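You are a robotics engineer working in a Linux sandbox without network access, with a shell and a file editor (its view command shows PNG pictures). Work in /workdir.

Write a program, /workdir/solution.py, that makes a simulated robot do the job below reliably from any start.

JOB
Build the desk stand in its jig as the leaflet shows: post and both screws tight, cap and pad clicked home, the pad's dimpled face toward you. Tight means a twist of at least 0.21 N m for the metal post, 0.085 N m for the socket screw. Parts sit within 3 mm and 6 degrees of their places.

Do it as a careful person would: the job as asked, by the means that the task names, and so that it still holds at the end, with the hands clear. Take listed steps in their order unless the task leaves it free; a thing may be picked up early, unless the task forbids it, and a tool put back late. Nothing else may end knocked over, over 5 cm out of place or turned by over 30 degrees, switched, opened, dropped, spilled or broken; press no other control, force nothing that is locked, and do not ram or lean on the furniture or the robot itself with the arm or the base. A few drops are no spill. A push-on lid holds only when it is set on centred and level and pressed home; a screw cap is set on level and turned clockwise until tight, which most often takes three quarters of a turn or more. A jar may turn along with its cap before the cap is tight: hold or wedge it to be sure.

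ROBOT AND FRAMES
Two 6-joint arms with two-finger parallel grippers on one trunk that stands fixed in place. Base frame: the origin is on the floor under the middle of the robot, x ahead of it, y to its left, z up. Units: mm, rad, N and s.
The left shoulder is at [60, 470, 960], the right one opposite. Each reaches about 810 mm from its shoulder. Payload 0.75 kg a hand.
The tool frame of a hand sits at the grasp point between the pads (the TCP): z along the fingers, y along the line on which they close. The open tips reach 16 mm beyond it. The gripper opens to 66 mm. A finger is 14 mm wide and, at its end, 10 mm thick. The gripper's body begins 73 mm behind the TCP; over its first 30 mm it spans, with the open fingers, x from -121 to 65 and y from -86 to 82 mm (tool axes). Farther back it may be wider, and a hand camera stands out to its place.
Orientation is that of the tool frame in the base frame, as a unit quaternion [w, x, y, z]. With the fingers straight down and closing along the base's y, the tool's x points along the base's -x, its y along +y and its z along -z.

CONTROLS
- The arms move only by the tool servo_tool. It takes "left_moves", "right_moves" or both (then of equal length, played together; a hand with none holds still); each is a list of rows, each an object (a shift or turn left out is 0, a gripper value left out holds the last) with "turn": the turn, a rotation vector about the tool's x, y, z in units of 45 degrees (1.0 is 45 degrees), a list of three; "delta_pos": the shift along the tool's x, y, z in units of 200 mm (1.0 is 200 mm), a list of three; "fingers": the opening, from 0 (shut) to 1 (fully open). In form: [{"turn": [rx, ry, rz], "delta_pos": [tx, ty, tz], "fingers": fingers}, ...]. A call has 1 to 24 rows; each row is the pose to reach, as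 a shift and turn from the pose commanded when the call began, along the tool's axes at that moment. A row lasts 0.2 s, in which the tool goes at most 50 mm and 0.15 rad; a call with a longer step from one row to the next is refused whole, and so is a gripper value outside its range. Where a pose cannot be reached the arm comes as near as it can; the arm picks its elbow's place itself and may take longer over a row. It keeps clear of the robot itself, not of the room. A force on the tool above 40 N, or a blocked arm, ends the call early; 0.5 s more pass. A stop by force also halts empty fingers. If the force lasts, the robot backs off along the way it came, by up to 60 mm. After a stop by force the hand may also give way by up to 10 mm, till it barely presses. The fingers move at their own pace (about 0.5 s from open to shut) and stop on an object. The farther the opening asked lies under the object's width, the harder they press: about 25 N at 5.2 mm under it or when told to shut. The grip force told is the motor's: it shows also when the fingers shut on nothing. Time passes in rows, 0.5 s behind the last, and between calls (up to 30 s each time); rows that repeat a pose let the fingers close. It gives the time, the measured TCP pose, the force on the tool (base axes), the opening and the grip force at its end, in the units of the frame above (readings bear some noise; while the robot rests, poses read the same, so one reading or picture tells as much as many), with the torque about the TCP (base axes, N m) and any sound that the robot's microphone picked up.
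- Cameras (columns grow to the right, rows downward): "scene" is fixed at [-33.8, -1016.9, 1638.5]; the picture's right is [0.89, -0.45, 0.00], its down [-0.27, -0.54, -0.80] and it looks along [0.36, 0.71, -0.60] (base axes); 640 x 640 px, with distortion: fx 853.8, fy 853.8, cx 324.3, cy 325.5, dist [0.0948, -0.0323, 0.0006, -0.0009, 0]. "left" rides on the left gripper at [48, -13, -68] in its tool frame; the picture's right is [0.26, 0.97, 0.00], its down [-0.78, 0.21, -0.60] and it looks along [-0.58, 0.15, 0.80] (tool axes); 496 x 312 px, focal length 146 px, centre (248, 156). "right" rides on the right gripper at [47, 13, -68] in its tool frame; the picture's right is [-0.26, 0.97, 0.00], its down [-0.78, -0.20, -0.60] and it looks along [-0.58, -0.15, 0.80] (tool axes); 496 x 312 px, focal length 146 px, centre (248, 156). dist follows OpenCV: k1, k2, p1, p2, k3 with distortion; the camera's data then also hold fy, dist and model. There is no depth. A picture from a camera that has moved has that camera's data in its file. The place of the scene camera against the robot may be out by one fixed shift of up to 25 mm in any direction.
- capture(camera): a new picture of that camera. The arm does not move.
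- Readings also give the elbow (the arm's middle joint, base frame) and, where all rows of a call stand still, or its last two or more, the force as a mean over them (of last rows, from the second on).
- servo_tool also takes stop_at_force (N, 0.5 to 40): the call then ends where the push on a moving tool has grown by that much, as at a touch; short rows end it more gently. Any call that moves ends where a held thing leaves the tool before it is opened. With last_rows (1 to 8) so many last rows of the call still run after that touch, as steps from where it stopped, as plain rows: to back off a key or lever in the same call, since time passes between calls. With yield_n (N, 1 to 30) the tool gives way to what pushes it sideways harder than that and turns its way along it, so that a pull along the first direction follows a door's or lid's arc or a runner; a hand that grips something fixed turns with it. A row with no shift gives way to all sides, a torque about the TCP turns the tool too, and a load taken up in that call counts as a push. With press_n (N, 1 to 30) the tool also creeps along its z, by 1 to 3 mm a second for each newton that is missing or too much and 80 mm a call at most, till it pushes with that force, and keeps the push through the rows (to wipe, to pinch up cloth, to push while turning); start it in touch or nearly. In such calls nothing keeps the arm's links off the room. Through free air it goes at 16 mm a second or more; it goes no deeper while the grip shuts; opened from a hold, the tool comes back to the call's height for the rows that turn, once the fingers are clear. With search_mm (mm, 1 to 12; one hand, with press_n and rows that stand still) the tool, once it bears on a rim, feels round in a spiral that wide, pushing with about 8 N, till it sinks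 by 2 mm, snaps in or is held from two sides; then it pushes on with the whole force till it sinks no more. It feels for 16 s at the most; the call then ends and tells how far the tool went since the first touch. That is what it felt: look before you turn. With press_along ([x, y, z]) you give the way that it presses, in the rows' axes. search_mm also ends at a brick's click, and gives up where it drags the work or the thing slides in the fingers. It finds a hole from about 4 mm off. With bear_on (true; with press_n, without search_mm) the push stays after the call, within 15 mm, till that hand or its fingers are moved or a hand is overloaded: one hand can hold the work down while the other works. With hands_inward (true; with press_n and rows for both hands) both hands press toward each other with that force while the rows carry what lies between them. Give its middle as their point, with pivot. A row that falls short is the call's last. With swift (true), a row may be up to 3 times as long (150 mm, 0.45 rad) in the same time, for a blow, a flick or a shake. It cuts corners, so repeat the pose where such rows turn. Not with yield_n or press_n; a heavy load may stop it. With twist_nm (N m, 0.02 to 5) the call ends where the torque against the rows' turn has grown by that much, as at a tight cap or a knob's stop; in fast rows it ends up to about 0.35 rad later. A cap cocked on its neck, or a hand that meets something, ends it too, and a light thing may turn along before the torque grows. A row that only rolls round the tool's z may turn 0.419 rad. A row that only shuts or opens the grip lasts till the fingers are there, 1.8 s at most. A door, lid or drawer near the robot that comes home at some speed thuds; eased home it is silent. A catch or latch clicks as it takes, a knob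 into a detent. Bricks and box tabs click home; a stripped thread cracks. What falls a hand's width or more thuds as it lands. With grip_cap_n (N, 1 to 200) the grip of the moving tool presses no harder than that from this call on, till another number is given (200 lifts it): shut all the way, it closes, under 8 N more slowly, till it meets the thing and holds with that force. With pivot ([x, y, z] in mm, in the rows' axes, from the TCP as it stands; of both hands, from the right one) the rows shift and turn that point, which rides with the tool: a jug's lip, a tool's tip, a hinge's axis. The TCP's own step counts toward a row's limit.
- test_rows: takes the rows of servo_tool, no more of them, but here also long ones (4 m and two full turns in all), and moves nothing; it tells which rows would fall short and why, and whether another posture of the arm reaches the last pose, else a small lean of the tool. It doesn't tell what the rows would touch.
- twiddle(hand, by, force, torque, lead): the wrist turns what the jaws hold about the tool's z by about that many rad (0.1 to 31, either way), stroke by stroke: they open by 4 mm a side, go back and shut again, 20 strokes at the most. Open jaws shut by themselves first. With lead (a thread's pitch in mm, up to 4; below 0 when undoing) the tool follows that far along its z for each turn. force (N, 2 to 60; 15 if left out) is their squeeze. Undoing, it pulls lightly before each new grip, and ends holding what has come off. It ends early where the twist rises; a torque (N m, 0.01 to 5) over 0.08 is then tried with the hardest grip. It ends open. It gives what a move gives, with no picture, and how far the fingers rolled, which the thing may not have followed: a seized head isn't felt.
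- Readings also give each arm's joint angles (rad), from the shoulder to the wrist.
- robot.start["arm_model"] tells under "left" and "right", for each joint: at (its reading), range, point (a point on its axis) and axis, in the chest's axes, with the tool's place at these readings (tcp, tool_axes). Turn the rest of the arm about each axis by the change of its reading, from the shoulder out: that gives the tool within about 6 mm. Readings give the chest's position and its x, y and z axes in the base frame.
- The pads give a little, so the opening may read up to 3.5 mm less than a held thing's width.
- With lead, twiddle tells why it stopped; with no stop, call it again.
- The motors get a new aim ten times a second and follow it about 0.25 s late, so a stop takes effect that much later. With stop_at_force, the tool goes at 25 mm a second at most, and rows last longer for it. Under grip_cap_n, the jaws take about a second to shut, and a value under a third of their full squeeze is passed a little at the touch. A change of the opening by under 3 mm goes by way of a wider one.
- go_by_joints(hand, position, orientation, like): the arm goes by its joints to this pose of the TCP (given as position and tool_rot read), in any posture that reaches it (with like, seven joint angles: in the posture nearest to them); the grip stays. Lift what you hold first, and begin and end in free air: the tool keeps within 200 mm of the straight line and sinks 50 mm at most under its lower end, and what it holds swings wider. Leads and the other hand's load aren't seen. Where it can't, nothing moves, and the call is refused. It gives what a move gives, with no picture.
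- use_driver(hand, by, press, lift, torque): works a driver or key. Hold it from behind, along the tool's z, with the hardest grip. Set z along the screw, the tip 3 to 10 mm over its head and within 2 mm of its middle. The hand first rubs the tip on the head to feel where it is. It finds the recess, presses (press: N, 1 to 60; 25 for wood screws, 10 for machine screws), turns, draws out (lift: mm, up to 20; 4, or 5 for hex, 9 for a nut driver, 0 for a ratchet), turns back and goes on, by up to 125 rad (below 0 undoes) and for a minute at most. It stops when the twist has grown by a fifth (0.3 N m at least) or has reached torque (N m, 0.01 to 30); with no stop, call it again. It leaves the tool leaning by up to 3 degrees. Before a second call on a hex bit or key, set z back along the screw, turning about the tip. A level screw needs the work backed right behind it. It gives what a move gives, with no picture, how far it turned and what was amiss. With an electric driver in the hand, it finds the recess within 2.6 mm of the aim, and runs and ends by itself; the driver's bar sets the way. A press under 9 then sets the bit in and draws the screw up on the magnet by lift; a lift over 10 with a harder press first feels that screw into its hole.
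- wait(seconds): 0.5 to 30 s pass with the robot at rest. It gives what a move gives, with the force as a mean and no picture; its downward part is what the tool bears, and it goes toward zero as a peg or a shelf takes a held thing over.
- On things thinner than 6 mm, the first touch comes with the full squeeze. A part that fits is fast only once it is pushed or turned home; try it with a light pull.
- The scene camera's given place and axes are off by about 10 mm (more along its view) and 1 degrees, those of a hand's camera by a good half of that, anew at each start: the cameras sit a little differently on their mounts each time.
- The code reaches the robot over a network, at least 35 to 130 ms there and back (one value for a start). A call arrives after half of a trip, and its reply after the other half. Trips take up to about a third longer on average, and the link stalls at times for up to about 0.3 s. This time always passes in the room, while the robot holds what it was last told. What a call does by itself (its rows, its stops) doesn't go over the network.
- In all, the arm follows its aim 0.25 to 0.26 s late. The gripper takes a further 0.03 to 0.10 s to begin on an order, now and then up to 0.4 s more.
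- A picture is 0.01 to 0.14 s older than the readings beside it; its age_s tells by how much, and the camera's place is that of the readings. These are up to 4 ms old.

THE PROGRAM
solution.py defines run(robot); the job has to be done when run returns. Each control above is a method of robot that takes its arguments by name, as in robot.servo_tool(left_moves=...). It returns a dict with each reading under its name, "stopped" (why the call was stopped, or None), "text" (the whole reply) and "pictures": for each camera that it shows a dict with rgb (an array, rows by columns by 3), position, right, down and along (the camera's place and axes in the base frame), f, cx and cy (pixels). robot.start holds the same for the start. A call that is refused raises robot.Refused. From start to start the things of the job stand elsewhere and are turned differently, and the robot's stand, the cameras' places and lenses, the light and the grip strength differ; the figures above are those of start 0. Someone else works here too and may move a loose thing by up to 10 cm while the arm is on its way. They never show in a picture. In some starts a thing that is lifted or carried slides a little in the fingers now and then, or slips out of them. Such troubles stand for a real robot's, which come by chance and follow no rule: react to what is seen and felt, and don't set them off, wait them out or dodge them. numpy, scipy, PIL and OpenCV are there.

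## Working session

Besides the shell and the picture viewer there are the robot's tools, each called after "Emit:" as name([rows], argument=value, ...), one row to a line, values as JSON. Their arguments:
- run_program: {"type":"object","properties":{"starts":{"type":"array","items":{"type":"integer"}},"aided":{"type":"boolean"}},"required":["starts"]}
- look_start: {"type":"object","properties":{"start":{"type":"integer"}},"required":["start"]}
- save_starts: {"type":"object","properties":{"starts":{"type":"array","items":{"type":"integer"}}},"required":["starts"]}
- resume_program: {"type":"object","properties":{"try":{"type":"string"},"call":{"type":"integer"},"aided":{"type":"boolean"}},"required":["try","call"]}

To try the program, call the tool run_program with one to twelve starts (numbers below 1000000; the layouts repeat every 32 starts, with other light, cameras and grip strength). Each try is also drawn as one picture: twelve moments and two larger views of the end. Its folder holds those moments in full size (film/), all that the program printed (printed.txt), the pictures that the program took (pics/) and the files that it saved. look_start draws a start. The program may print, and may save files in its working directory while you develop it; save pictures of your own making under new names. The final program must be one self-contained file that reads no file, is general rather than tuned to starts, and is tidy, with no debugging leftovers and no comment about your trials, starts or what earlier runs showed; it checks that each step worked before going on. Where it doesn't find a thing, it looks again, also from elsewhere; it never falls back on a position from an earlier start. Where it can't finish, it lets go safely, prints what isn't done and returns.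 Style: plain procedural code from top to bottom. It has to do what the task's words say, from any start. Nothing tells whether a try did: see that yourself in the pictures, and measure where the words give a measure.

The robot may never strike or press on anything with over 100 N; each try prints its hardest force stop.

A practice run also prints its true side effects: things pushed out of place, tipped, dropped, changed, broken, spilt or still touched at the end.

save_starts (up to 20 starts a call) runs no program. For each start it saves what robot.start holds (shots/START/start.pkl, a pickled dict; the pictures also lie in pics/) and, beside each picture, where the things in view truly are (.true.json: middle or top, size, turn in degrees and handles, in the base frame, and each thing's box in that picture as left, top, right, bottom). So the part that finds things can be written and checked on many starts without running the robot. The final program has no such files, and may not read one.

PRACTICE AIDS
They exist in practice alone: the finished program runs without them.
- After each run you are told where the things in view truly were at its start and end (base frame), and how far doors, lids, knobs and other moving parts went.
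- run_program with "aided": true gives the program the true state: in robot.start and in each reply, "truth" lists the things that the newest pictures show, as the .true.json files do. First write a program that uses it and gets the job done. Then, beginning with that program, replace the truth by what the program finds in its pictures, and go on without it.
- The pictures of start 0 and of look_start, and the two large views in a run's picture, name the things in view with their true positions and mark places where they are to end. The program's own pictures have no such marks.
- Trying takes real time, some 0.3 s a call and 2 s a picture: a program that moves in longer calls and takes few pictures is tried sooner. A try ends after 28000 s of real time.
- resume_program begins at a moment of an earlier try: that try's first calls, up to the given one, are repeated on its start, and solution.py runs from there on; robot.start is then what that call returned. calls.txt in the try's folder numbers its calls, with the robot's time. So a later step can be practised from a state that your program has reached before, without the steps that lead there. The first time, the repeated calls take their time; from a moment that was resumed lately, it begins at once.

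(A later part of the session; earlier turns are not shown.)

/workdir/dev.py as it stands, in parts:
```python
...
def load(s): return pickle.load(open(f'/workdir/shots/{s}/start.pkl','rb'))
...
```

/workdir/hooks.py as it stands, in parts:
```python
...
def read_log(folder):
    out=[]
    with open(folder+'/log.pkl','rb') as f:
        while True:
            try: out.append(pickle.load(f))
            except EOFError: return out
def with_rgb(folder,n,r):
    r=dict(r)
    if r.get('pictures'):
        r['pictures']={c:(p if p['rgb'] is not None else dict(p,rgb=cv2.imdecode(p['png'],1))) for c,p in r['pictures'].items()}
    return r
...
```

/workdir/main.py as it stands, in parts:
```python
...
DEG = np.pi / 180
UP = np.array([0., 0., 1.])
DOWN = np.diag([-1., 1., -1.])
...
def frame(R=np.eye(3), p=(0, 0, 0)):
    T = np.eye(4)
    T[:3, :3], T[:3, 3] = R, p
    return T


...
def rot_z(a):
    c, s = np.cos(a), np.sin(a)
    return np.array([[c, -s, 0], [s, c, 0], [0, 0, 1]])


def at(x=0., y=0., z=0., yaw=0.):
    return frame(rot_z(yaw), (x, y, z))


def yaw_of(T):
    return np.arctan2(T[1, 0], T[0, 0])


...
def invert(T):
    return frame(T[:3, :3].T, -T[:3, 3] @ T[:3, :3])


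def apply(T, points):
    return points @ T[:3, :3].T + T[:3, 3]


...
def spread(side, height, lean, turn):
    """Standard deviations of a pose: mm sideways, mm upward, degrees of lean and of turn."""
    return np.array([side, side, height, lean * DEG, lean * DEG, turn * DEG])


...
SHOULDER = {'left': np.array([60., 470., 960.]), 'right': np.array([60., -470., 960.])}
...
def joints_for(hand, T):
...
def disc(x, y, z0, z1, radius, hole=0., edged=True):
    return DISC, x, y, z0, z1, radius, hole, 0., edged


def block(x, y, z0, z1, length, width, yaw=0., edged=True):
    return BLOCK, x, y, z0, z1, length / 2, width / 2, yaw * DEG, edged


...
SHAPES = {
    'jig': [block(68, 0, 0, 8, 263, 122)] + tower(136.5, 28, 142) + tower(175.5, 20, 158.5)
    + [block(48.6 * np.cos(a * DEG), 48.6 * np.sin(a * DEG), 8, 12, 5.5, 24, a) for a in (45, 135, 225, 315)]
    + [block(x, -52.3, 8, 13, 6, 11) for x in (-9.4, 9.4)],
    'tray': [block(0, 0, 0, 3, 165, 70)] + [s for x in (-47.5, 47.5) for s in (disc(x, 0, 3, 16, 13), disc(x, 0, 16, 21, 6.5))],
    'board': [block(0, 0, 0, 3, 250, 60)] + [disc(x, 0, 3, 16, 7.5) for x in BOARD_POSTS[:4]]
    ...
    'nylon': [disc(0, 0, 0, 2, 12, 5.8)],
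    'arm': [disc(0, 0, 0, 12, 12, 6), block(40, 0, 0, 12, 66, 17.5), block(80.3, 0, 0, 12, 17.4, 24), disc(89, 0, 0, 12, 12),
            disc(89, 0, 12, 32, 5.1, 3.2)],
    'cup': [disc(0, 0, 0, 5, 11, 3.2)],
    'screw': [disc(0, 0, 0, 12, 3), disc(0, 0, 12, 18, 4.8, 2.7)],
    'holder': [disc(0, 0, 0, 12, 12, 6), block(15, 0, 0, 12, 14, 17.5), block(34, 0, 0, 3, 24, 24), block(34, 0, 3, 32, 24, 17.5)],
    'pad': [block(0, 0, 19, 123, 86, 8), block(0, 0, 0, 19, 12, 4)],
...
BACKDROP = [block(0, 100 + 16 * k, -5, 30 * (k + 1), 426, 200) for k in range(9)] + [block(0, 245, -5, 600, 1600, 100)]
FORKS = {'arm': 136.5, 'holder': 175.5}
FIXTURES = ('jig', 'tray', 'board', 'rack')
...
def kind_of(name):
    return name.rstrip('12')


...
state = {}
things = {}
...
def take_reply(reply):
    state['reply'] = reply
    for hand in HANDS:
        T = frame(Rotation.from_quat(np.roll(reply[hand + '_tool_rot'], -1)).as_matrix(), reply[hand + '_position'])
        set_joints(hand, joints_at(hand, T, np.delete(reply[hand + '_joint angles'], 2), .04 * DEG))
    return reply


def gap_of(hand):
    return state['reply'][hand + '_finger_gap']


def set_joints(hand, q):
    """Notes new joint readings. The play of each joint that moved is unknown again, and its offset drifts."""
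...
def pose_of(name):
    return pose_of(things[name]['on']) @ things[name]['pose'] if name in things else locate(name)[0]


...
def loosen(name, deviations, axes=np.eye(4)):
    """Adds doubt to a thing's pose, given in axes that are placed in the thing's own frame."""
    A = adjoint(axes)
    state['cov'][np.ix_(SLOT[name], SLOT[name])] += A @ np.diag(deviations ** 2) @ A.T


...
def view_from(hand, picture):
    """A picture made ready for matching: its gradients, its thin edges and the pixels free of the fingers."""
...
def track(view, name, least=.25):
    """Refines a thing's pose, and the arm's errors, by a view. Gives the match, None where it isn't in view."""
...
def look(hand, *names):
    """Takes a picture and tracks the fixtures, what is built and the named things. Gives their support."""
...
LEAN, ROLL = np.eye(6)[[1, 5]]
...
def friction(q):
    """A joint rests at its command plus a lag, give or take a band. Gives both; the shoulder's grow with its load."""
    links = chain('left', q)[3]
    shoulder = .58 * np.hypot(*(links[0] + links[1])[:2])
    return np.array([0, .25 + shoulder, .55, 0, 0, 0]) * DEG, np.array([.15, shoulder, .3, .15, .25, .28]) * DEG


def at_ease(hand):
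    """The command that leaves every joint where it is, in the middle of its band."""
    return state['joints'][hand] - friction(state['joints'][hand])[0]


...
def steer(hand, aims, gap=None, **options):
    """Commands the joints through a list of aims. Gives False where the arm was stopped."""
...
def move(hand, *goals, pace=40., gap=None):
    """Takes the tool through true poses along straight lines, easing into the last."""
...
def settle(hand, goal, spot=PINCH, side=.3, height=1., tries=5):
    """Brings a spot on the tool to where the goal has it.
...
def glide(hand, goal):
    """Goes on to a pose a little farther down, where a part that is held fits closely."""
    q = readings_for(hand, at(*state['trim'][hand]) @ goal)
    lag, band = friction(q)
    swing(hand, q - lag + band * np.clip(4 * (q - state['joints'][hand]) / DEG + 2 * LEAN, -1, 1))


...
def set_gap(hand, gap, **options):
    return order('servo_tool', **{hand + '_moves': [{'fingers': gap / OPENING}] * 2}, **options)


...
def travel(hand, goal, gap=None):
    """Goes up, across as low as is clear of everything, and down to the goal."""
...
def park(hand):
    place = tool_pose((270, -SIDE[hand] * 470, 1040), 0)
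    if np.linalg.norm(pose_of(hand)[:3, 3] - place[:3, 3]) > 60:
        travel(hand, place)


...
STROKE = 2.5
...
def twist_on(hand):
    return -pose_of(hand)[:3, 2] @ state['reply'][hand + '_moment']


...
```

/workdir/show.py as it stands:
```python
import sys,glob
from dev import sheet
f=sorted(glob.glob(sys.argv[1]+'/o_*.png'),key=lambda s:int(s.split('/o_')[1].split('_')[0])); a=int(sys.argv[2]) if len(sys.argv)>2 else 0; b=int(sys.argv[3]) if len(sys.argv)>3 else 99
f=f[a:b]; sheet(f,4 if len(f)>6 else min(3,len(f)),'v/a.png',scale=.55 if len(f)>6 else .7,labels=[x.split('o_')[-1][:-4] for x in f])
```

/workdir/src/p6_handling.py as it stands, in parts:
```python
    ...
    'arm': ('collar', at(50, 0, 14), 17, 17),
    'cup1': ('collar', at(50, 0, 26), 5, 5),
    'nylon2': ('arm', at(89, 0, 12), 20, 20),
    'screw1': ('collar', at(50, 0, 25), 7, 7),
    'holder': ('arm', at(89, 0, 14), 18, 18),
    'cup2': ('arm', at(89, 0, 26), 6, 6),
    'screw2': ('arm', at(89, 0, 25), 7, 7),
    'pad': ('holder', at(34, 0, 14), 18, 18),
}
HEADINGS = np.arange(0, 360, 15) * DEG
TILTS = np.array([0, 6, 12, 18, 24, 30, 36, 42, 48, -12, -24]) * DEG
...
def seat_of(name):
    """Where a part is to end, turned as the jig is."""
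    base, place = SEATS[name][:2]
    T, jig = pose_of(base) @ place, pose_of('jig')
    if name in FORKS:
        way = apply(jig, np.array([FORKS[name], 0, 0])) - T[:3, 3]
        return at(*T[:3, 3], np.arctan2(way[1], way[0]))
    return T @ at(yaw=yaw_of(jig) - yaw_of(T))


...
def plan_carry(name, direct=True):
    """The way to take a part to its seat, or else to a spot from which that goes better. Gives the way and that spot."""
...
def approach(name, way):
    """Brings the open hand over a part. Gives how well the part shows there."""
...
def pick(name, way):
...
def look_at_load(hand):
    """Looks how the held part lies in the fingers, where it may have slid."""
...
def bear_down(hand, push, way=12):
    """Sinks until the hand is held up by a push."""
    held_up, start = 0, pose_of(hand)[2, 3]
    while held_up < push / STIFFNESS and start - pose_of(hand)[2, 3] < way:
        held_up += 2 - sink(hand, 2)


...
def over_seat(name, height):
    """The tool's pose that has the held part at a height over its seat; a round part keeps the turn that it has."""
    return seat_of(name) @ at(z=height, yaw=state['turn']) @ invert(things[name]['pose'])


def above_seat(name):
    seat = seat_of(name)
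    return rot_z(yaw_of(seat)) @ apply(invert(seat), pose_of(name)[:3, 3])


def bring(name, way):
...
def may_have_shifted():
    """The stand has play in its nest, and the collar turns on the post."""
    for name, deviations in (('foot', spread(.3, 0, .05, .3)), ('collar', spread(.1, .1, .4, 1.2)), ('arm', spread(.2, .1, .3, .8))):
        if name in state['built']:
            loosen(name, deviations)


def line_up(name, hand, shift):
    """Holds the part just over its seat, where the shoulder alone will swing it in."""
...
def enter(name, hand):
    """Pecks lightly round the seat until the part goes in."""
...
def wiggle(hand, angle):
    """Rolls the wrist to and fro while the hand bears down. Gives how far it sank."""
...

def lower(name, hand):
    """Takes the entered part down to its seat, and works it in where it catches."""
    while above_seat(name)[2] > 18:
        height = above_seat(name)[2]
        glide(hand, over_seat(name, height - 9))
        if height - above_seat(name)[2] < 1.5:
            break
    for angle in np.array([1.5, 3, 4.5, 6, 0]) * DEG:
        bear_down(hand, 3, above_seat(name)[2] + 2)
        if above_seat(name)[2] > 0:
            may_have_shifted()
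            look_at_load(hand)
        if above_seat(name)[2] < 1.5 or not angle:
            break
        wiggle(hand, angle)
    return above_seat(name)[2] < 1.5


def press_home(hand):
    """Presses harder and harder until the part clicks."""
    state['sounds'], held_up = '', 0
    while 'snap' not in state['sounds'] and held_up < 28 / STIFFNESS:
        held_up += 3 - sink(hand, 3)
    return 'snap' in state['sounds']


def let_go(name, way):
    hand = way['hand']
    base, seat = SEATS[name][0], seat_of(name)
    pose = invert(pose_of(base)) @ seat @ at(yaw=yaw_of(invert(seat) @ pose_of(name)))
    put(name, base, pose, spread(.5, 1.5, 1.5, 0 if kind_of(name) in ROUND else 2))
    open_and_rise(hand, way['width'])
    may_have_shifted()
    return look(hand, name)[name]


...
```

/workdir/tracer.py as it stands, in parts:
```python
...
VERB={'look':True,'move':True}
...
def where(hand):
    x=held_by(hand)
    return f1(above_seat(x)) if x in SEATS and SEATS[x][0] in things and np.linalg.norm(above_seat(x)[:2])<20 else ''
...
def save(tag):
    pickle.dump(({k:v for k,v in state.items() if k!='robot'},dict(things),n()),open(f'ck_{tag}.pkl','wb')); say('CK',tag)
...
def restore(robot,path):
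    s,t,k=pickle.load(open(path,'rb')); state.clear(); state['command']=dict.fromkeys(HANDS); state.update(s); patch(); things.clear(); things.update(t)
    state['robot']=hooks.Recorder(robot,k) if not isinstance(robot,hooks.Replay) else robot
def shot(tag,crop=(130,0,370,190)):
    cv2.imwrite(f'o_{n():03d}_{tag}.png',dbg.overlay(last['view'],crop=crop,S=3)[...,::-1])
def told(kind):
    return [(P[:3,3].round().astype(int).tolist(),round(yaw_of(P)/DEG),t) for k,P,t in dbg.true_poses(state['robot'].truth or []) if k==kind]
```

```bash
cd /workdir; cat hooks.py dbg.py | head -120; ls v | head -80; python - <<'E'
import json
t=json.load(open('shots/0/pics/000_scene.true.json'))
t=t if isinstance(t,list) else t.get('things',t)
for x in t: print({k:v for k,v in x.items() if k!='box'})
E
```

```text
"""dev only: records calls, replays them offline"""
import pickle, os, json, cv2, numpy as np
from PIL import Image
class Refused(Exception): pass
class Recorder:
    def __init__(s,robot,first=0):
        s.robot=robot; s.start=robot.start; s.Refused=robot.Refused; s.n=first; s.file=open('log.pkl','wb'); s.truth=robot.start.get('truth')
        s.dump('start',{},robot.start)
    def dump(s,name,k,r):
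        if r is not None:
            r=dict(r)
            if r.get('pictures') and name!='start': r['pictures']={c:dict(p,rgb=None,png=cv2.imencode('.png',p['rgb'],[cv2.IMWRITE_PNG_COMPRESSION,1])[1]) for c,p in r['pictures'].items()}
        pickle.dump((s.n,name,k,r),s.file); s.file.flush()
    def __getattr__(s,name):
        def call(**k):
            s.n+=1
            try: r=getattr(s.robot,name)(**k)
            except s.Refused as e:
                s.dump(name,k,{'refused':str(e)}); raise
            if r.get('truth'): s.truth=r['truth']
            s.dump(name,k,r); return r
        return call
def read_log(folder):
    out=[]
    with open(folder+'/log.pkl','rb') as f:
        while True:
            try: out.append(pickle.load(f))
            except EOFError: return out
def with_rgb(folder,n,r):
    r=dict(r)
    if r.get('pictures'):
        r['pictures']={c:(p if p['rgb'] is not None else dict(p,rgb=cv2.imdecode(p['png'],1))) for c,p in r['pictures'].items()}
    return r
class Diverged(BaseException): pass
class Replay:
    Refused=Refused
    def __init__(s,folder,after=None):
        s.folder=folder; s.log=read_log(folder); s.start=s.log[0][3]; s.i=0; s.n=s.log[0][0]; s.truth=s.start.get('truth')
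        if after is not None: s.i=[l[0] for l in s.log].index(after); s.n=after
    def __getattr__(s,name):
        def call(**k):
            s.i+=1
            if s.i>=len(s.log) or s.log[s.i][1]!=name: raise Diverged(s.n)
            s.n,_,_,r=s.log[s.i]
            if 'refused' in r: raise Refused(r['refused'])
            if r.get('truth'): s.truth=r['truth']
            return with_rgb(s.folder,s.n,r)
        return call
import numpy as np, cv2, pickle, copy, time
import main as M
from main import *
from dev import sheet, truth, load
np.set_printoptions(suppress=True,precision=2,linewidth=170)
OFF={'foot plate':('foot',(0,6,-26)),'base dome':('dome',(0,0,-16.5)),'grip sleeve':('sleeve',(0,0,-40)),'metal post':('post',(0,0,-55.5)),'arm collar':('collar',(-20.5,0,-15.25)),'swivel arm':('arm',(-44.5,0,-16)),'pad holder':('holder',(-17,0,-16)),'post cap':('cap',(0,0,-7.5)),'sample charging pad':('pad',(0,0,-61.5)),'steel weight':('weight',(0,0,-3)),'nylon washer':('nylon',(0,0,-1)),'brass cup washer':('cup',(0,0,-2.75)),'socket screw':('screw',(0,0,-9))}
def true_poses(T):
    out=[]
    for t in T:
        if t['name'] in OFF:
            k,o=OFF[t['name']]; P=at(*t['centre'],t['yaw']*DEG)@at(*o); P[2,3]=t['foot_top_z'][0]; out.append((k,P,t['tilt']))
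    return out
def overlay(view,names=None,S=3,crop=None,extra=()):
    im=cv2.resize((255*(view['rgb']/255)**.7).astype(np.uint8),None,fx=S,fy=S,interpolation=cv2.INTER_CUBIC)
    cam=locate_camera(view['hand'])[0]
    for n,T in [(n,pose_of(n)) for n in (names or list(things)) if n in things]+list(extra):
        P=visible_edges(view,cam,n,T)[0]
        for u in (project(view,apply(invert(cam)@T,P))+.5)*S-.5: cv2.circle(im,(int(u[0]*8),int(u[1]*8)),7,(255,0,0),-1,cv2.LINE_AA,3)
    c,_=cv2.findContours((~view['free']).astype(np.uint8),cv2.RETR_LIST,cv2.CHAIN_APPROX_NONE)
    for k in c: cv2.polylines(im,[k*S+S//2],True,(0,80,255),1)
    return im if crop is None else im[crop[1]*S:crop[3]*S,crop[0]*S:crop[2]*S]
class Fake:
    def __init__(s,start): s.start=start
a.png
b.png
leaf0.png
parts0.png
scenes.png
tone0.png
tone1.png
tone10.png
tone11.png
tone2.png
tone3.png
tone4.png
tone5.png
tone6.png
tone7.png
tone8.png
tone9.png
{'name': 'foot plate', 'centre': [363.0, 71.0, 776.0], 'size': [90.0, 102.0, 52.0], 'yaw': 0.0, 'tilt': 0, 'foot_top_z': [750.0, 802.0]}
{'name': 'steel weight', 'centre': [525.0, 226.0, 769.0], 'size': [56.0, 56.0, 6.0], 'yaw': -91.0, 'tilt': 0, 'foot_top_z': [766.0, 772.0]}
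{'name': 'steel weight', 'centre': [522.0, 131.0, 769.0], 'size': [56.0, 56.0, 6.0], 'yaw': -91.0, 'tilt': 0, 'foot_top_z': [766.0, 772.0]}
{'name': 'base dome', 'centre': [404.0, 213.0, 766.0], 'size': [90.0, 90.0, 33.0], 'yaw': 24.0, 'tilt': 0, 'foot_top_z': [750.0, 783.0]}
{'name': 'grip sleeve', 'centre': [627.0, 192.0, 790.0], 'size': [40.0, 40.0, 80.0], 'yaw': 33.0, 'tilt': 0, 'foot_top_z': [750.0, 830.0]}
{'name': 'arm collar', 'centre': [376.0, -308.0, 765.0], 'size': [83.0, 42.0, 30.0], 'yaw': -114.0, 'tilt': 0, 'foot_top_z': [750.0, 781.0]}
{'name': 'swivel arm', 'centre': [553.0, -270.0, 766.0], 'size': [113.0, 24.0, 32.0], 'yaw': 162.0, 'tilt': 0, 'foot_top_z': [750.0, 782.0]}
{'name': 'pad holder', 'centre': [461.0, -293.0, 766.0], 'size': [58.0, 24.0, 32.0], 'yaw': 103.0, 'tilt': 0, 'foot_top_z': [750.0, 782.0]}
{'name': 'nylon washer', 'centre': [558.0, 54.0, 767.0], 'size': [24.0, 24.0, 2.0], 'yaw': -90.0, 'tilt': 0, 'foot_top_z': [766.0, 768.0]}
{'name': 'brass cup washer', 'centre': [558.0, -32.0, 769.0], 'size': [22.0, 22.0, 6.0], 'yaw': -90.0, 'tilt': 0, 'foot_top_z': [766.0, 771.0]}
{'name': 'nylon washer', 'centre': [558.0, 11.0, 767.0], 'size': [24.0, 24.0, 2.0], 'yaw': -90.0, 'tilt': 0, 'foot_top_z': [766.0, 768.0]}
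{'name': 'brass cup washer', 'centre': [558.0, -75.0, 769.0], 'size': [22.0, 22.0, 6.0], 'yaw': -90.0, 'tilt': 0, 'foot_top_z': [766.0, 771.0]}
{'name': 'metal post', 'centre': [445.0, 314.0, 805.0], 'size': [32.0, 32.0, 111.0], 'yaw': 137.0, 'tilt': 0, 'foot_top_z': [750.0, 861.0]}
{'name': 'post cap', 'centre': [432.0, -410.0, 757.0], 'size': [39.0, 39.0, 15.0], 'yaw': -170.0, 'tilt': 0, 'foot_top_z': [750.0, 765.0]}
{'name': 'sample charging pad', 'centre': [585.0, -443.0, 820.0], 'size': [86.0, 8.0, 123.0], 'yaw': -91.0, 'tilt': 0, 'foot_top_z': [759.0, 882.0]}
{'name': 'socket screw', 'centre': [596.0, 127.0, 759.0], 'size': [10.0, 10.0, 18.0], 'yaw': -139.0, 'tilt': 0, 'foot_top_z': [750.0, 768.0]}
```

```bash
cd /workdir; cat runs/027_start0/solution.py; ls runs/030_start0; tail -5 runs/030_start0/calls.txt | cut -c1-200; cat runs/030_start0/printed.txt | tail -12 | cut -c1-300
```

```text
import sys,os; os.environ['OPENBLAS_NUM_THREADS']='1'; sys.path.insert(0,'/workdir')
import main as M, hooks, pickle
import tracer as tr
from main import *
say=tr.say
def run(robot):
    tr.restore(robot,'/workdir/runs/025_start0/ck_nylon1.pkl'); tr.VERB['move']=False; tr.VERB['look']=False
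    put('screw1',None,at(497,27,750),spread(3,.1,.1,0)); put('screw2',None,at(597,127,750),spread(3,.1,.1,0)); state['leaflet']=at(634,-130,750,-90*DEG)
    state['mat']=np.ones((290,510),np.float32); state['mat'][:35]=0
    for name in ('arm','cup1','nylon2','screw1'):
        way,spot=plan_carry(name)
        if spot is not None and 'nylon' in name: M.RELAY_COST=99; way,spot=plan_carry(name); M.RELAY_COST=5
        h=way['hand']; state['width']=way['width']
        say(name,h,'cost %.1f'%way['cost'],'tilt',round(np.arccos(-way['grip'][2,2])/DEG),spot is not None)
        say('seen',approach(name,way)); pick(name,way); say('gap',gap_of(h))
        bring(name,way); state['way']=way; tr.shot(name); tr.save(name+'_hover')
        ok=enter(name,h); tr.shot(name); say(ok,tr.told(kind_of(name)))
        if not ok: break
        if kind_of(name) not in('nylon','cup'): say('lower',lower(name,h))
        s=let_go(name,way); state['built'].append(name); tr.shot(name); say('end',s,above_seat(name),tr.told(kind_of(name)),tr.told('collar')); tr.save(name)
calls.txt
film
film.png
log.pkl
o_862_a.png
o_864_b.png
pics
printed.txt
solution.py
860 1103.3 s capture
861 1105.2 s servo_tool
862 1105.3 s capture
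863 1107.7 s servo_tool
864 1107.8 s capture
(0.2 3.9 7.7) s2:1.1 s2:1.2 s2:1.8 s2:0.2 (0.5 4.0 3.3) (0.9 4.2 3.3) [([417.0, -139.0, 908.0], 3), ([419.0, -94.0, 888.0], 2), ([420.0, -91.0, 908.0], 3)]
(0.4 -3.4 8.5) s2:2.3 s2:1.3 s2:0.9 s2:0.2 (0.8 -3.5 3.8) (1.0 -3.4 3.6) [([417.0, -139.0, 907.0], 2), ([419.0, -94.0, 888.0], 2), ([420.0, -99.0, 908.0], 3)]
(0.0 2.0 8.5) s2:2.4 s2:1.1 s2:1.0 s2:0.1 (1.0 1.9 3.9) (1.1 2.4 3.4) [([417.0, -139.0, 908.0], 3), ([419.0, -94.0, 888.0], 3), ([420.0, -94.0, 908.0], 3)]
(-0.0 -0.9 8.8) s2:3.3 s2:0.6 s2:0.5 s2:0.2 (0.4 -0.6 4.1) (0.4 -0.3 3.7) [([417.0, -139.0, 908.0], 3), ([419.0, -94.0, 888.0], 3), ([419.0, -96.0, 908.0], 3)]
(-0.2 0.4 8.3) s2:3.1 s2:0.5 s2:0.7 s2:0.1 (0.1 0.3 3.9) (0.2 1.0 3.4) [([418.0, -139.0, 908.0], 3), ([419.0, -95.0, 888.0], 3), ([419.0, -95.0, 908.0], 3)]
(0.3 0.5 8.3) s2:1.5 s2:1.8 s2:1.3 s2:0.1 (0.9 0.5 3.7) (1.1 0.8 3.6) [([417.0, -139.0, 908.0], 3), ([419.0, -95.0, 888.0], 3), ([420.0, -95.0, 908.0], 3)]
[([417.0, -139.0, 907.0], 1), ([419.0, -95.0, 888.0], 3), ([419.0, -95.0, 907.0], 1)]
[([417.0, -139.0, 907.0], 1), ([419.0, -95.0, 888.0], 3), ([419.0, -95.0, 907.0], 1)]
```

```bash
cd /workdir; cat > dim.py <<'E'
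"""dev only: scan a dimension by passive replay"""
import os; os.environ['OPENBLAS_NUM_THREADS']='1'
import main as M, hooks, pickle, copy
from main import *
def views(run,ck,a,b):
    s,t,k=pickle.load(open(ck,'rb')); state.clear(); state.update(s); things.clear(); things.update(t)
    out=[]
    for n,name,kw,r in hooks.read_log(run):
        if a<n<=b and 'refused' not in r:
            if name=='capture':
                r=hooks.with_rgb(run,n,r); h=kw['camera']; out.append((n,view_from(h,r['pictures'][h])))
            elif name not in('go_by_joints','start'): take_reply(r)
    return out,(s,t)
def scan(vs,ck,name,shapes,dev=None):
    for label,shape in shapes:
        s,t=copy.deepcopy(ck); state.clear(); state.update(s); things.clear(); things.update(t)
        SHAPES[kind_of(name)]=shape; sup=[]
        if dev is not None: loosen(name,dev)
        for rep in range(2):
            sup=[]
            for n,v in vs:
                set_joints(v['hand'],v['joints'])
                for o in (*FIXTURES,*state['built']):
                    if o!=name: track(v,o)
                f=track(v,name)
                if f: sup.append(f['support'])
        print(label,'%.3f'%np.mean(sup),np.round(sup,2),pose_of(name)[:3,3].round(1))
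E
cat > t14.py <<'E'
from dim import *
R='runs/027_start0'
print([ (n) for n,name,k,r in hooks.read_log(R) if name=='capture'])
vs,ck=views(R,'runs/025_start0/ck_nylon1.pkl',607,622); print([n for n,v in vs])
def arm(t,w=17.5,top=32): return [disc(0,0,0,t,12,6),block(40,0,0,t,66,w),block(80.3,0,0,t,17.4,24),disc(89,0,0,t,12),disc(89,0,t,top,5.1,3.2)]
scan(vs[:3],ck,'arm',[(t,arm(t)) for t in (11,12,13,14,15)],spread(3,.1,.1,2))
vs,ck=views(R,R+'/ck_cup1_hover.pkl',734,790); print([n for n,v in vs])
scan(vs[:5],ck,'arm',[(t,arm(t)) for t in (11,12,13,14,15)],spread(1,2,1,1))
E
python t14.py
```

```text
[610, 612, 614, 629, 631, 633, 640, 653, 657, 680, 688, 696, 704, 712, 715, 717, 719, 721, 730, 732, 734, 750, 763, 779, 786, 793, 800, 816, 823, 830, 846, 862, 869, 882, 889, 902, 909, 913, 920, 924, 940, 947, 954, 970, 986, 993, 1009, 1019, 1035, 1042, 1058, 1062, 1078, 1085, 1101, 1108, 1124, 1131, 1141, 1148]
[610, 612, 614]
11 0.468 [0.53 0.48 0.39] [ 596.1 -286.2  749.9]
12 0.459 [0.53 0.47 0.38] [ 595.8 -286.   749.9]
13 0.477 [0.54 0.49 0.4 ] [ 595.6 -285.8  749.8]
14 0.477 [0.54 0.49 0.4 ] [ 595.5 -285.7  749.8]
15 0.465 [0.53 0.47 0.39] [ 595.1 -285.4  749.7]
[750, 763, 779, 786]
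11 0.530 [0.53 0.53 0.54 0.52] [418.4 -96.9 893.1]
12 0.556 [0.55 0.56 0.57 0.55] [419.2 -95.9 891.6]
13 0.557 [0.55 0.56 0.56 0.55] [420.2 -94.5 889.8]
14 0.503 [0.52 0.5  0.5  0.49] [421.1 -92.  887.8]
15 0.410 [0.42 0.43 0.42 0.37] [420.2 -93.9 887.7]
```

View /workdir/v/leaf0.png

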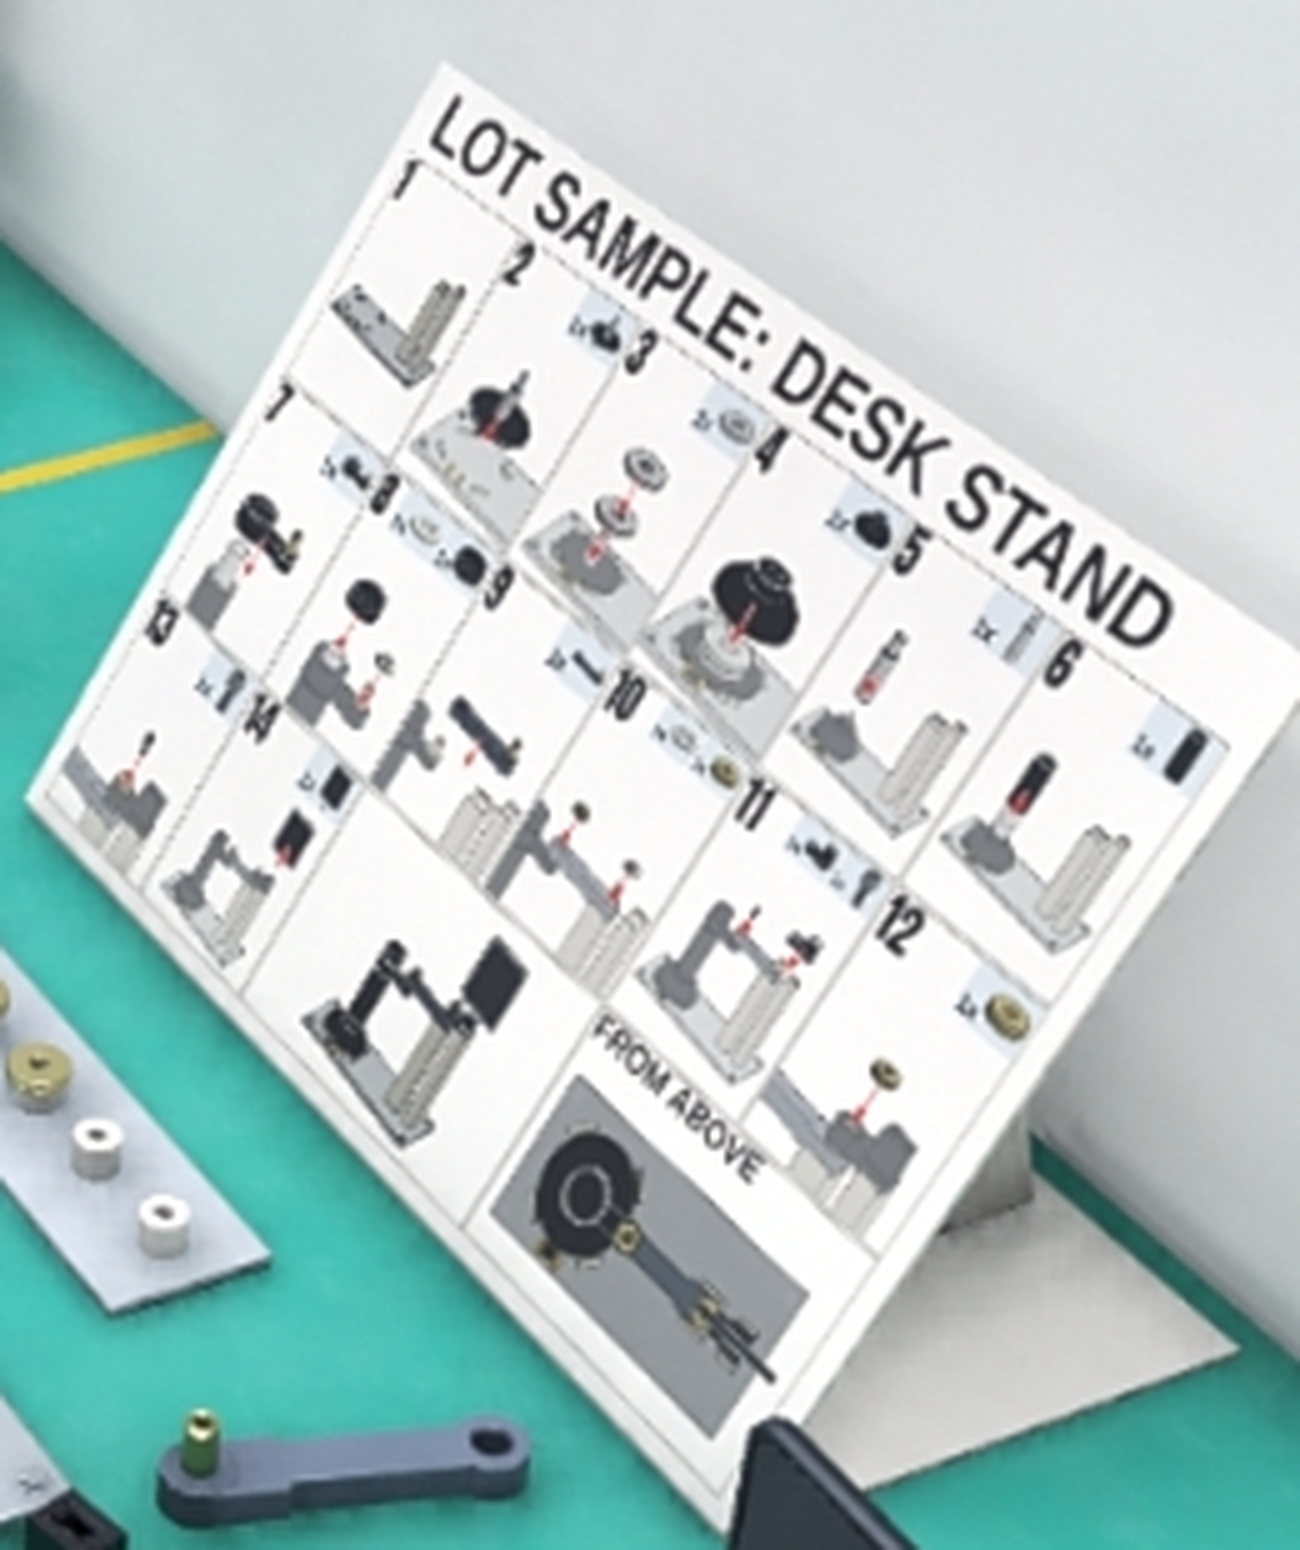

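```bash
cd /workdir; cp -r src src_ctx5; python - <<'E'
import re
def sub(f,a,b,n=1):
    s=open(f).read(); assert a in s,(f,a); open(f,'w').write(s.replace(a,b) if n==0 else s.replace(a,b,n))
g='src/p1_geometry.py'
sub(g,"""    'arm': [disc(0, 0, 0, 12, 12, 6), block(40, 0, 0, 12, 66, 17.5), block(80.3, 0, 0, 12, 17.4, 24), disc(89, 0, 0, 12, 12),
            disc(89, 0, 12, 32, 5.1, 3.2)],
    'cup': [disc(0, 0, 0, 5, 11, 3.2)],""","""    'arm': [disc(0, 0, 0, 13.3, 12, 6), block(40, 0, 0, 13.3, 66, 17.5), block(80.3, 0, 0, 13.3, 17.4, 24), disc(89, 0, 0, 13.3, 12),
            disc(89, 0, 13.3, 32, 5.1, 3.2)],
    'cup': [disc(0, 0, 0, 5.4, 11, 3.2)],""")
sub(g,"""[disc(0, 0, 0, 12, 12, 6), block(15, 0, 0, 12, 14, 17.5),""","""[disc(0, 0, 0, 13.3, 12, 6), block(15, 0, 0, 13.3, 14, 17.5),""")
h='src/p6_handling.py'
sub(h,"""    'cup1': ('collar', at(50, 0, 26), 5, 5),
    'nylon2': ('arm', at(89, 0, 12), 20, 20),
    'screw1': ('collar', at(50, 0, 25), 7, 7),
    'holder': ('arm', at(89, 0, 14), 18, 18),
    'cup2': ('arm', at(89, 0, 26), 6, 6),
    'screw2': ('arm', at(89, 0, 25), 7, 7),
    'pad': ('holder', at(34, 0, 14), 18, 18),
}
""","""    'cup1': ('arm', at(z=13.3), 3, 2),
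    'nylon2': ('arm', at(89, 0, 13.3), 19, 19),
    'screw1': ('cup1', at(z=-1), 6.4, 6.4),
    'holder': ('arm', at(89, 0, 15.3), 17, 17),
    'cup2': ('holder', at(z=13.3), 3, 2),
    'screw2': ('cup2', at(z=-1), 6.4, 6.4),
    'pad': ('holder', at(34, 0, 14), 18, 18),
}
""")
sub(g,"FORKS = {'arm': 136.5, 'holder': 175.5}","FORKS = {'arm': np.array([136.5, 0, 141.5]), 'holder': np.array([175.5, 0, 157.5])}")
sub(h,"apply(jig, np.array([FORKS[name], 0, 0])) - T[:3, 3]","apply(jig, FORKS[name]) - T[:3, 3]")
s=open(h).read()
a=s.index("def lower(name, hand):"); b=s.index("def press_home")
s=s[:a]+'''def rest_height(name):
    """How far over its seat a part comes to lie: a tower bears it up where the collar droops."""
    return max(0, apply(pose_of('jig'), FORKS[name])[2] - seat_of(name)[2, 3]) if name in FORKS else 0


def lower(name, hand):
    """Takes the entered part down to its seat, and works it in where it catches."""
    def left():
        return above_seat(name)[2] - rest_height(name)

    while left() > 18:
        before = left()
        glide(hand, over_seat(name, before - 9))
        if before - left() < 1.5:
            break
    for angle in np.array([1.5, 3, 4.5, 0]) * DEG:
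        bear_down(hand, 3, left() + 2)
        if left() > 0:
            may_have_shifted()
            look_at_load(hand)
        if left() < 2.5 or not angle:
            break
        wiggle(hand, angle)
    return left() < 2.5


'''+s[b:]
s=s.replace("pose = invert(pose_of(base)) @ seat @ at(yaw=yaw_of(invert(seat) @ pose_of(name)))","pose = invert(pose_of(base)) @ seat @ at(z=rest_height(name), yaw=yaw_of(invert(seat) @ pose_of(name)))")
open(h,'w').write(s)
E
cat > solution.py <<'E'
import sys,os; os.environ['OPENBLAS_NUM_THREADS']='1'; sys.path.insert(0,'/workdir')
import main as M, hooks, pickle
import tracer as tr
from main import *
say=tr.say
def run(robot):
    tr.restore(robot,'/workdir/runs/027_start0/ck_arm_hover.pkl'); tr.VERB['move']=False; tr.VERB['look']=False
    for name in ('arm','cup1','nylon2','screw1'):
        if name=='arm': way=state['way']; h=way['hand']; things[name]['width']=17.5
        else:
            way,spot=plan_carry(name)
            if spot is not None: M.RELAY_COST=99; way,spot=plan_carry(name); M.RELAY_COST=5
            h=way['hand']; state['width']=way['width']
            say(name,h,'cost %.1f'%way['cost'],'tilt',round(np.arccos(-way['grip'][2,2])/DEG),spot is not None)
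            say('seen',approach(name,way)); tr.shot(name); pick(name,way); say('gap',gap_of(h))
            bring(name,way); state['way']=way; tr.shot(name); tr.save(name+'_hover')
        if 'cup' in name: M.line_up(name,h,0); bear_down(h,1)
        else:
            ok=enter(name,h); tr.shot(name); say(ok,tr.told(kind_of(name)))
            if not ok: break
        if name=='screw1':
            tr.save('screw1_in'); bear_down(h,3); look(h,name); tr.shot(name); say(tr.where(h),tr.told('screw')); break
        if kind_of(name) not in('nylon','cup'): say('lower',lower(name,h))
        s=let_go(name,way); state['built'].append(name); tr.shot(name); say('end',s,above_seat(name),tr.told(kind_of(name)),tr.told('collar')); tr.save(name)
E
python build.py; python smoke.py 60 300
```

```text
4.7 s2:2.0 s2:2.0 [646] True []
s2:2.0 s2:2.0 s2:2.0 s2:2.0 s2:2.0 s2:2.0 [658] lower True
[661] end 0.0 [-0.    0.    2.39] [] []
[661] CK arm
[661] cup1 right cost 6.4 tilt 30 False
[665] seen 0
[674] gap 22
[681] CK cup1_hover
[685] (-0.1 -0.1 7.6) lined (0.3 0.2 6.0)
s2:2.0 s2:2.0 s2:2.0 s2:2.0  11 s
```

Emit:
resume_program(try="027_start0", call=633, aided=true)

```text
start 0: the program ran to its end; ended at 1111 s after 226 calls; force stops 0; side effects: ds screw2 is still touched; picture: runs/031_start0/film.png
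truly, at the start (base frame, mm): foot plate middle [363.0, 71.0, 776.0], turned 0.0 degrees; steel weight middle [525.0, 226.0, 769.0], turned -91.0 degrees; steel weight middle [522.0, 131.0, 769.0], turned -91.0 degrees; base dome middle [404.0, 213.0, 766.0], turned 24.0 degrees; grip sleeve middle [627.0, 192.0, 790.0], turned 33.0 degrees; arm collar middle [376.0, -308.0, 765.0], turned -114.0 degrees; swivel arm middle [553.0, -270.0, 766.0], turned 162.0 degrees; pad holder middle [461.0, -293.0, 766.0], turned 103.0 degrees; nylon washer middle [558.0, 54.0, 767.0], turned -90.0 degrees; brass cup washer middle [558.0, -32.0, 769.0], turned -90.0 degrees; nylon washer middle [558.0, 11.0, 767.0], turned -90.0 degrees; brass cup washer middle [558.0, -75.0, 769.0], turned -90.0 degrees; metal post middle [445.0, 314.0, 805.0], turned 137.0 degrees; post cap middle [432.0, -410.0, 757.0], turned -170.0 degrees; sample charging pad middle [585.0, -443.0, 820.0], turned -91.0 degrees; socket screw middle [596.0, 127.0, 759.0], turned -139.0 degrees
truly, at the end (base frame, mm): foot plate middle [409.0, -45.0, 784.0], turned -90.0 degrees; base dome middle [416.0, -45.0, 778.0], turned -142.0 degrees; grip sleeve middle [415.0, -45.0, 835.0], turned 8.0 degrees; arm collar middle [416.0, -66.0, 892.0], turned -89.0 degrees; swivel arm middle [416.0, -140.0, 907.0], turned -91.0 degrees; pad holder middle [461.0, -293.0, 766.0], turned 103.0 degrees; nylon washer middle [416.0, -96.0, 887.0], turned -100.0 degrees; brass cup washer middle [416.0, -95.0, 906.0], turned -75.0 degrees; nylon washer middle [415.0, -184.0, 907.0], turned -118.0 degrees; brass cup washer middle [556.0, -74.0, 769.0], turned -89.0 degrees; post cap middle [415.0, -45.0, 906.0], turned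 -120.0 degrees; sample charging pad middle [585.0, -443.0, 820.0], turned -91.0 degrees; socket screw middle [596.0, 127.0, 759.0], turned -139.0 degrees; socket screw middle [416.0, -95.0, 914.0], turned 175.0 degrees; fastener board middle [556.0, -50.0, 761.0], turned -89.0 degrees; leaflet middle [736.0, -129.0, 883.0], turned -90.0 degrees
[666] (0.8 0.3 27.1) lined (0.0 1.6 20.5)
s5:4.2 s2:1.6 s2:2.1 [672] True [([416, -96, 900], -90, 2)]
s2:2.9 s2:1.8 s2:0.8 s2:2.7 s2:1.2 s2:0.7 s2:0.6 s2:0.2 [688] lower True
[691] end 0.5881320030494508 [-0.14 -0.06  1.56] [([417, -96, 890], -91, 1)] [([416, -45, 874], -89, 3)]
[691] CK arm
[691] cup1 right cost 6.5 tilt 30 False
[695] seen 0.5905357708714805
[706] gap 20.7
[712] CK cup1_hover
[728] (1.4 1.5 10.9) lined (0.4 0.6 6.5)
s2:1.5 s2:0.9 [735] end 0.6430880494873968 [0.1  0.07 0.66] [([417, -95, 904], -74, 1), ([557, -74, 766], -90, 0)] [([416, -45, 874], -89, 3)]
[735] CK cup1
[735] nylon2 right cost 8.1 tilt 36 False
[739] seen 0.5748314994730186
[759] gap 22.5
[763] CK nylon2_hover
[777] (1.2 -0.5 29.9) lined (0.1 -0.0 23.0)
s5:5.7 s2:0.5 s2:2.4 [783] True [([417, -95, 886], -100, 3), ([414, -184, 918], -117, 3)]
[786] end 0.5766657143985898 [-0.02  0.05  0.35] [([417, -95, 886], -100, 3), ([415, -184, 906], -118, 1)] [([415, -46, 874], -88, 3)]
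[786] CK nylon2
[786] screw1 left cost 5.6 tilt 36 False
[791] seen 0.4455292433418944
[808] gap 9.0
[812] CK screw1_hover
[848] (-1.3 1.0 10.8) lined (-0.5 -0.9 10.5)
s5:7.5 s2:1.7 [852] True [([416, -95, 904], 175, 5)]
[852] CK screw1_in
s2:0.1 s2:0.4 s2:0.0 [859] (-0.3 -0.7 1.2) [([416, -95, 904], 175, 5)]
```

```bash
cd /workdir; python show.py runs/031_start0; ls runs/031_start0
```

```text
calls.txt
ck_arm.pkl
ck_cup1.pkl
ck_cup1_hover.pkl
ck_nylon2.pkl
ck_nylon2_hover.pkl
ck_screw1_hover.pkl
ck_screw1_in.pkl
film
film.png
log.pkl
o_672_arm.png
o_691_arm.png
o_695_cup1.png
o_712_cup1.png
o_735_cup1.png
o_739_nylon2.png
o_763_nylon2.png
o_783_nylon2.png
o_786_nylon2.png
o_791_screw1.png
o_812_screw1.png
o_852_screw1.png
o_859_screw1.png
pics
printed.txt
solution.py
```

View /workdir/v/a.png

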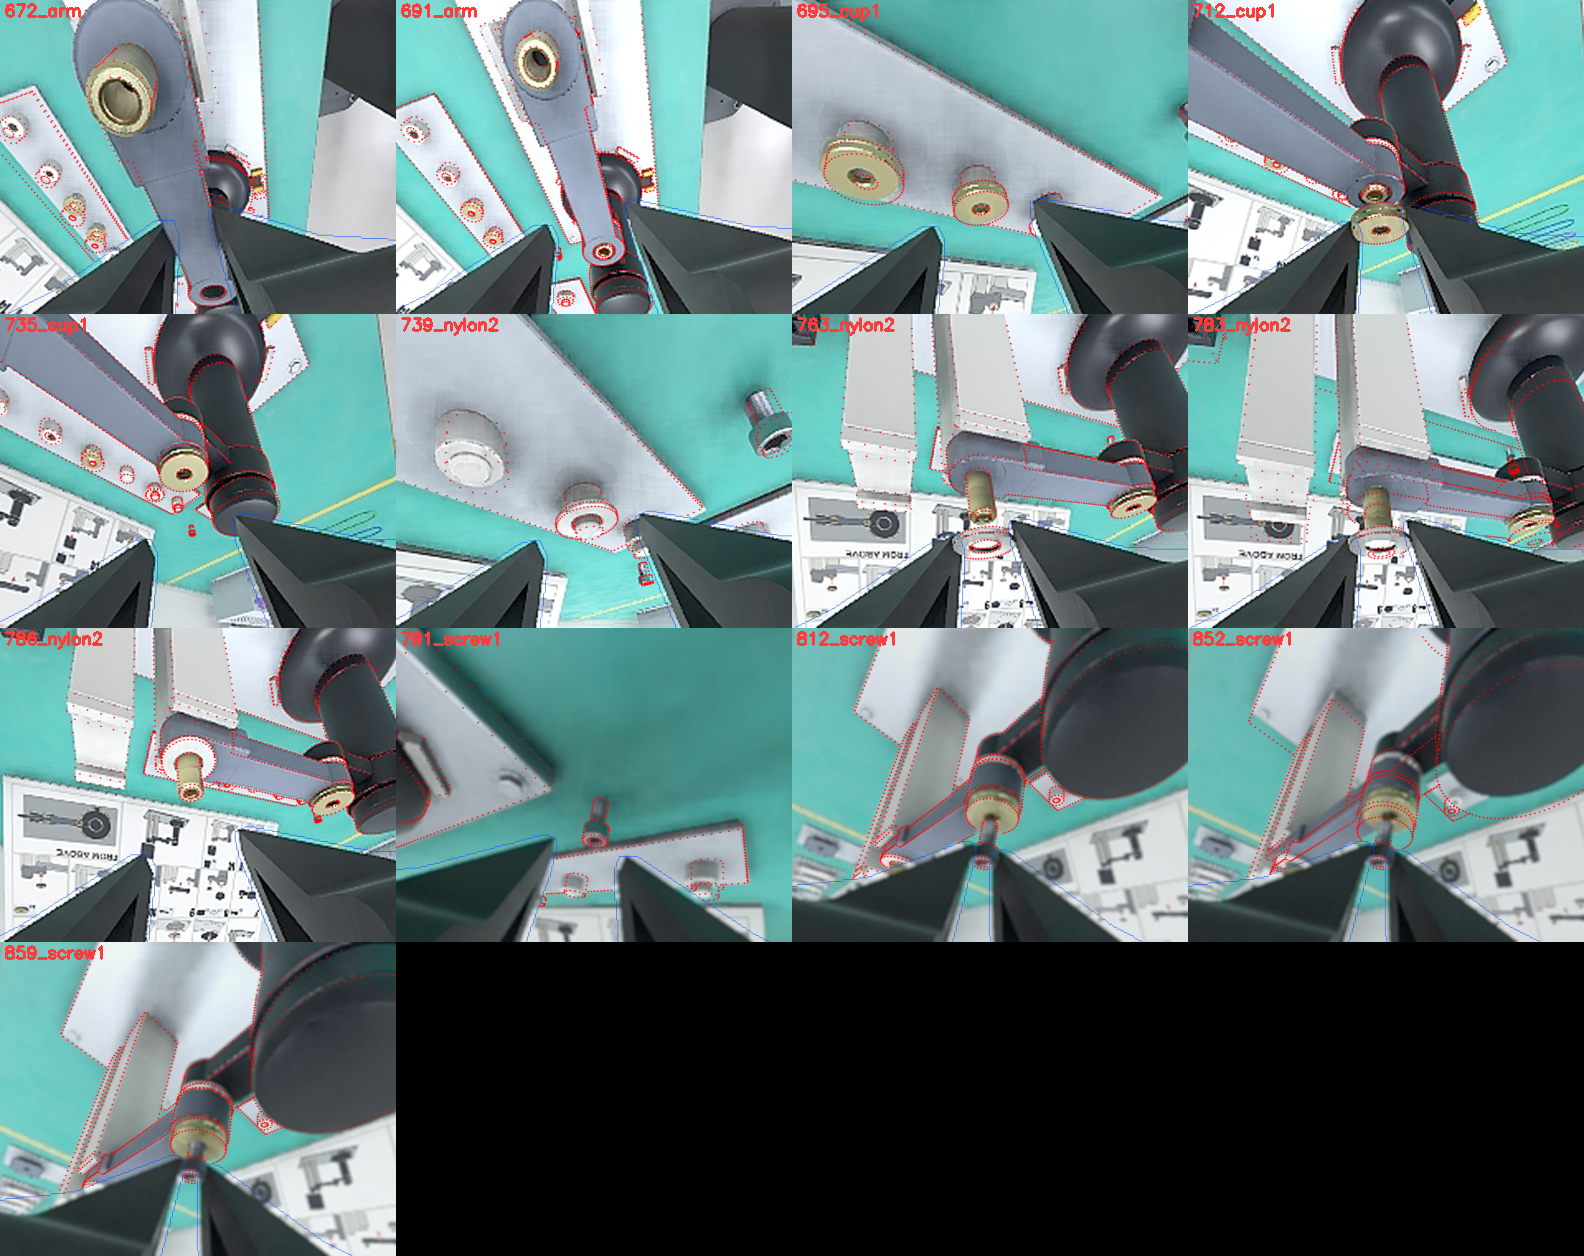

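```bash
cd /workdir; cat > solution.py <<'E'
import sys,os; os.environ['OPENBLAS_NUM_THREADS']='1'; sys.path.insert(0,'/workdir')
import main as M, hooks, pickle
import tracer as tr
from main import *
say=tr.say
def T(): return [(t['centre'],t['tilt'],t['yaw']) for t in state['robot'].truth or [] if t['name'][:5] in('socke','arm c') and t['centre'][2]>800]
def run(robot):
    tr.restore(robot,'/workdir/runs/031_start0/ck_screw1_in.pkl'); tr.VERB['move']=False; tr.VERB['look']=False
    name='screw1'; way=state['way']; h=way['hand']
    bear_down(h,2)
    say(let_go(name,way),T()); state['built'].append(name); tr.shot('free'); tr.save('screw1_free')
    hand='right'; width=9.6; spot=np.array([.8,0,16.5]); height=13.3
    def grip(lift=0.):
        point = pose_of(name)[:3,3]+pose_of(name)[:3,2]*15+(height-15+lift)*UP
        out = point - SHOULDER[hand]
        T = frame(rot_z(np.arctan2(out[1], out[0])) @ DOWN, point)
        return T @ at(yaw=-STROKE - joints_for(hand, T @ frame(p=-spot))[5]) @ frame(p=-spot)
    park('left'); travel(hand,grip(28),gap=width+12); look(hand,name); move(hand,grip(10),pace=10); say(look(hand,name)[name]); tr.shot('over')
    move(hand,grip(7),grip(1),pace=10)
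    for k in range(12):
        s=look(hand,name)[name]; settle(hand,grip(),spot,.5); set_gap(hand,0); g=gap_of(hand); z=pose_of(hand)[2,3]
        if k<2: look(hand); tr.shot('grip')
        rest = at_ease(hand) + friction(state['joints'][hand])[1] * LEAN; m=[]
        for part in range(3):
            ok=steer(hand, [rest + share * (2 * STROKE * ROLL + .1 * DEG * LEAN) for share in np.linspace(part/3, (part+1)/3, 13)]); m.append(twist_on(hand))
        dz=pose_of(hand)[2,3]-z
        set_gap(hand, width + 12)
        steer(hand, [at_ease(hand) - share * 2 * STROKE * ROLL for share in np.linspace(0, 1, 37)]); back=twist_on(hand)
        loosen(name, spread(.3, .6, 1, 0)); look(hand,name)
        say('%.2f'%(s or 0),'gap',g,'M',np.round(m,3),'back %.2f dz %.1f'%(back,dz),'z %.1f'%above_seat(name)[2],T())
        if m[-1]>.11 and m[-2]>.11: break
    tr.shot('end'); tr.save('screw1_turned')
E
python smoke.py 40 300
```

```text
s2:0.0 s2:2.0 s2:2.0 s2:2.0 s2:2.0 s2:2.0 s2:2.0 s2:2.0 [871] 0.0 []
[871] CK screw1_free
[877] 0.0
 4 s
```

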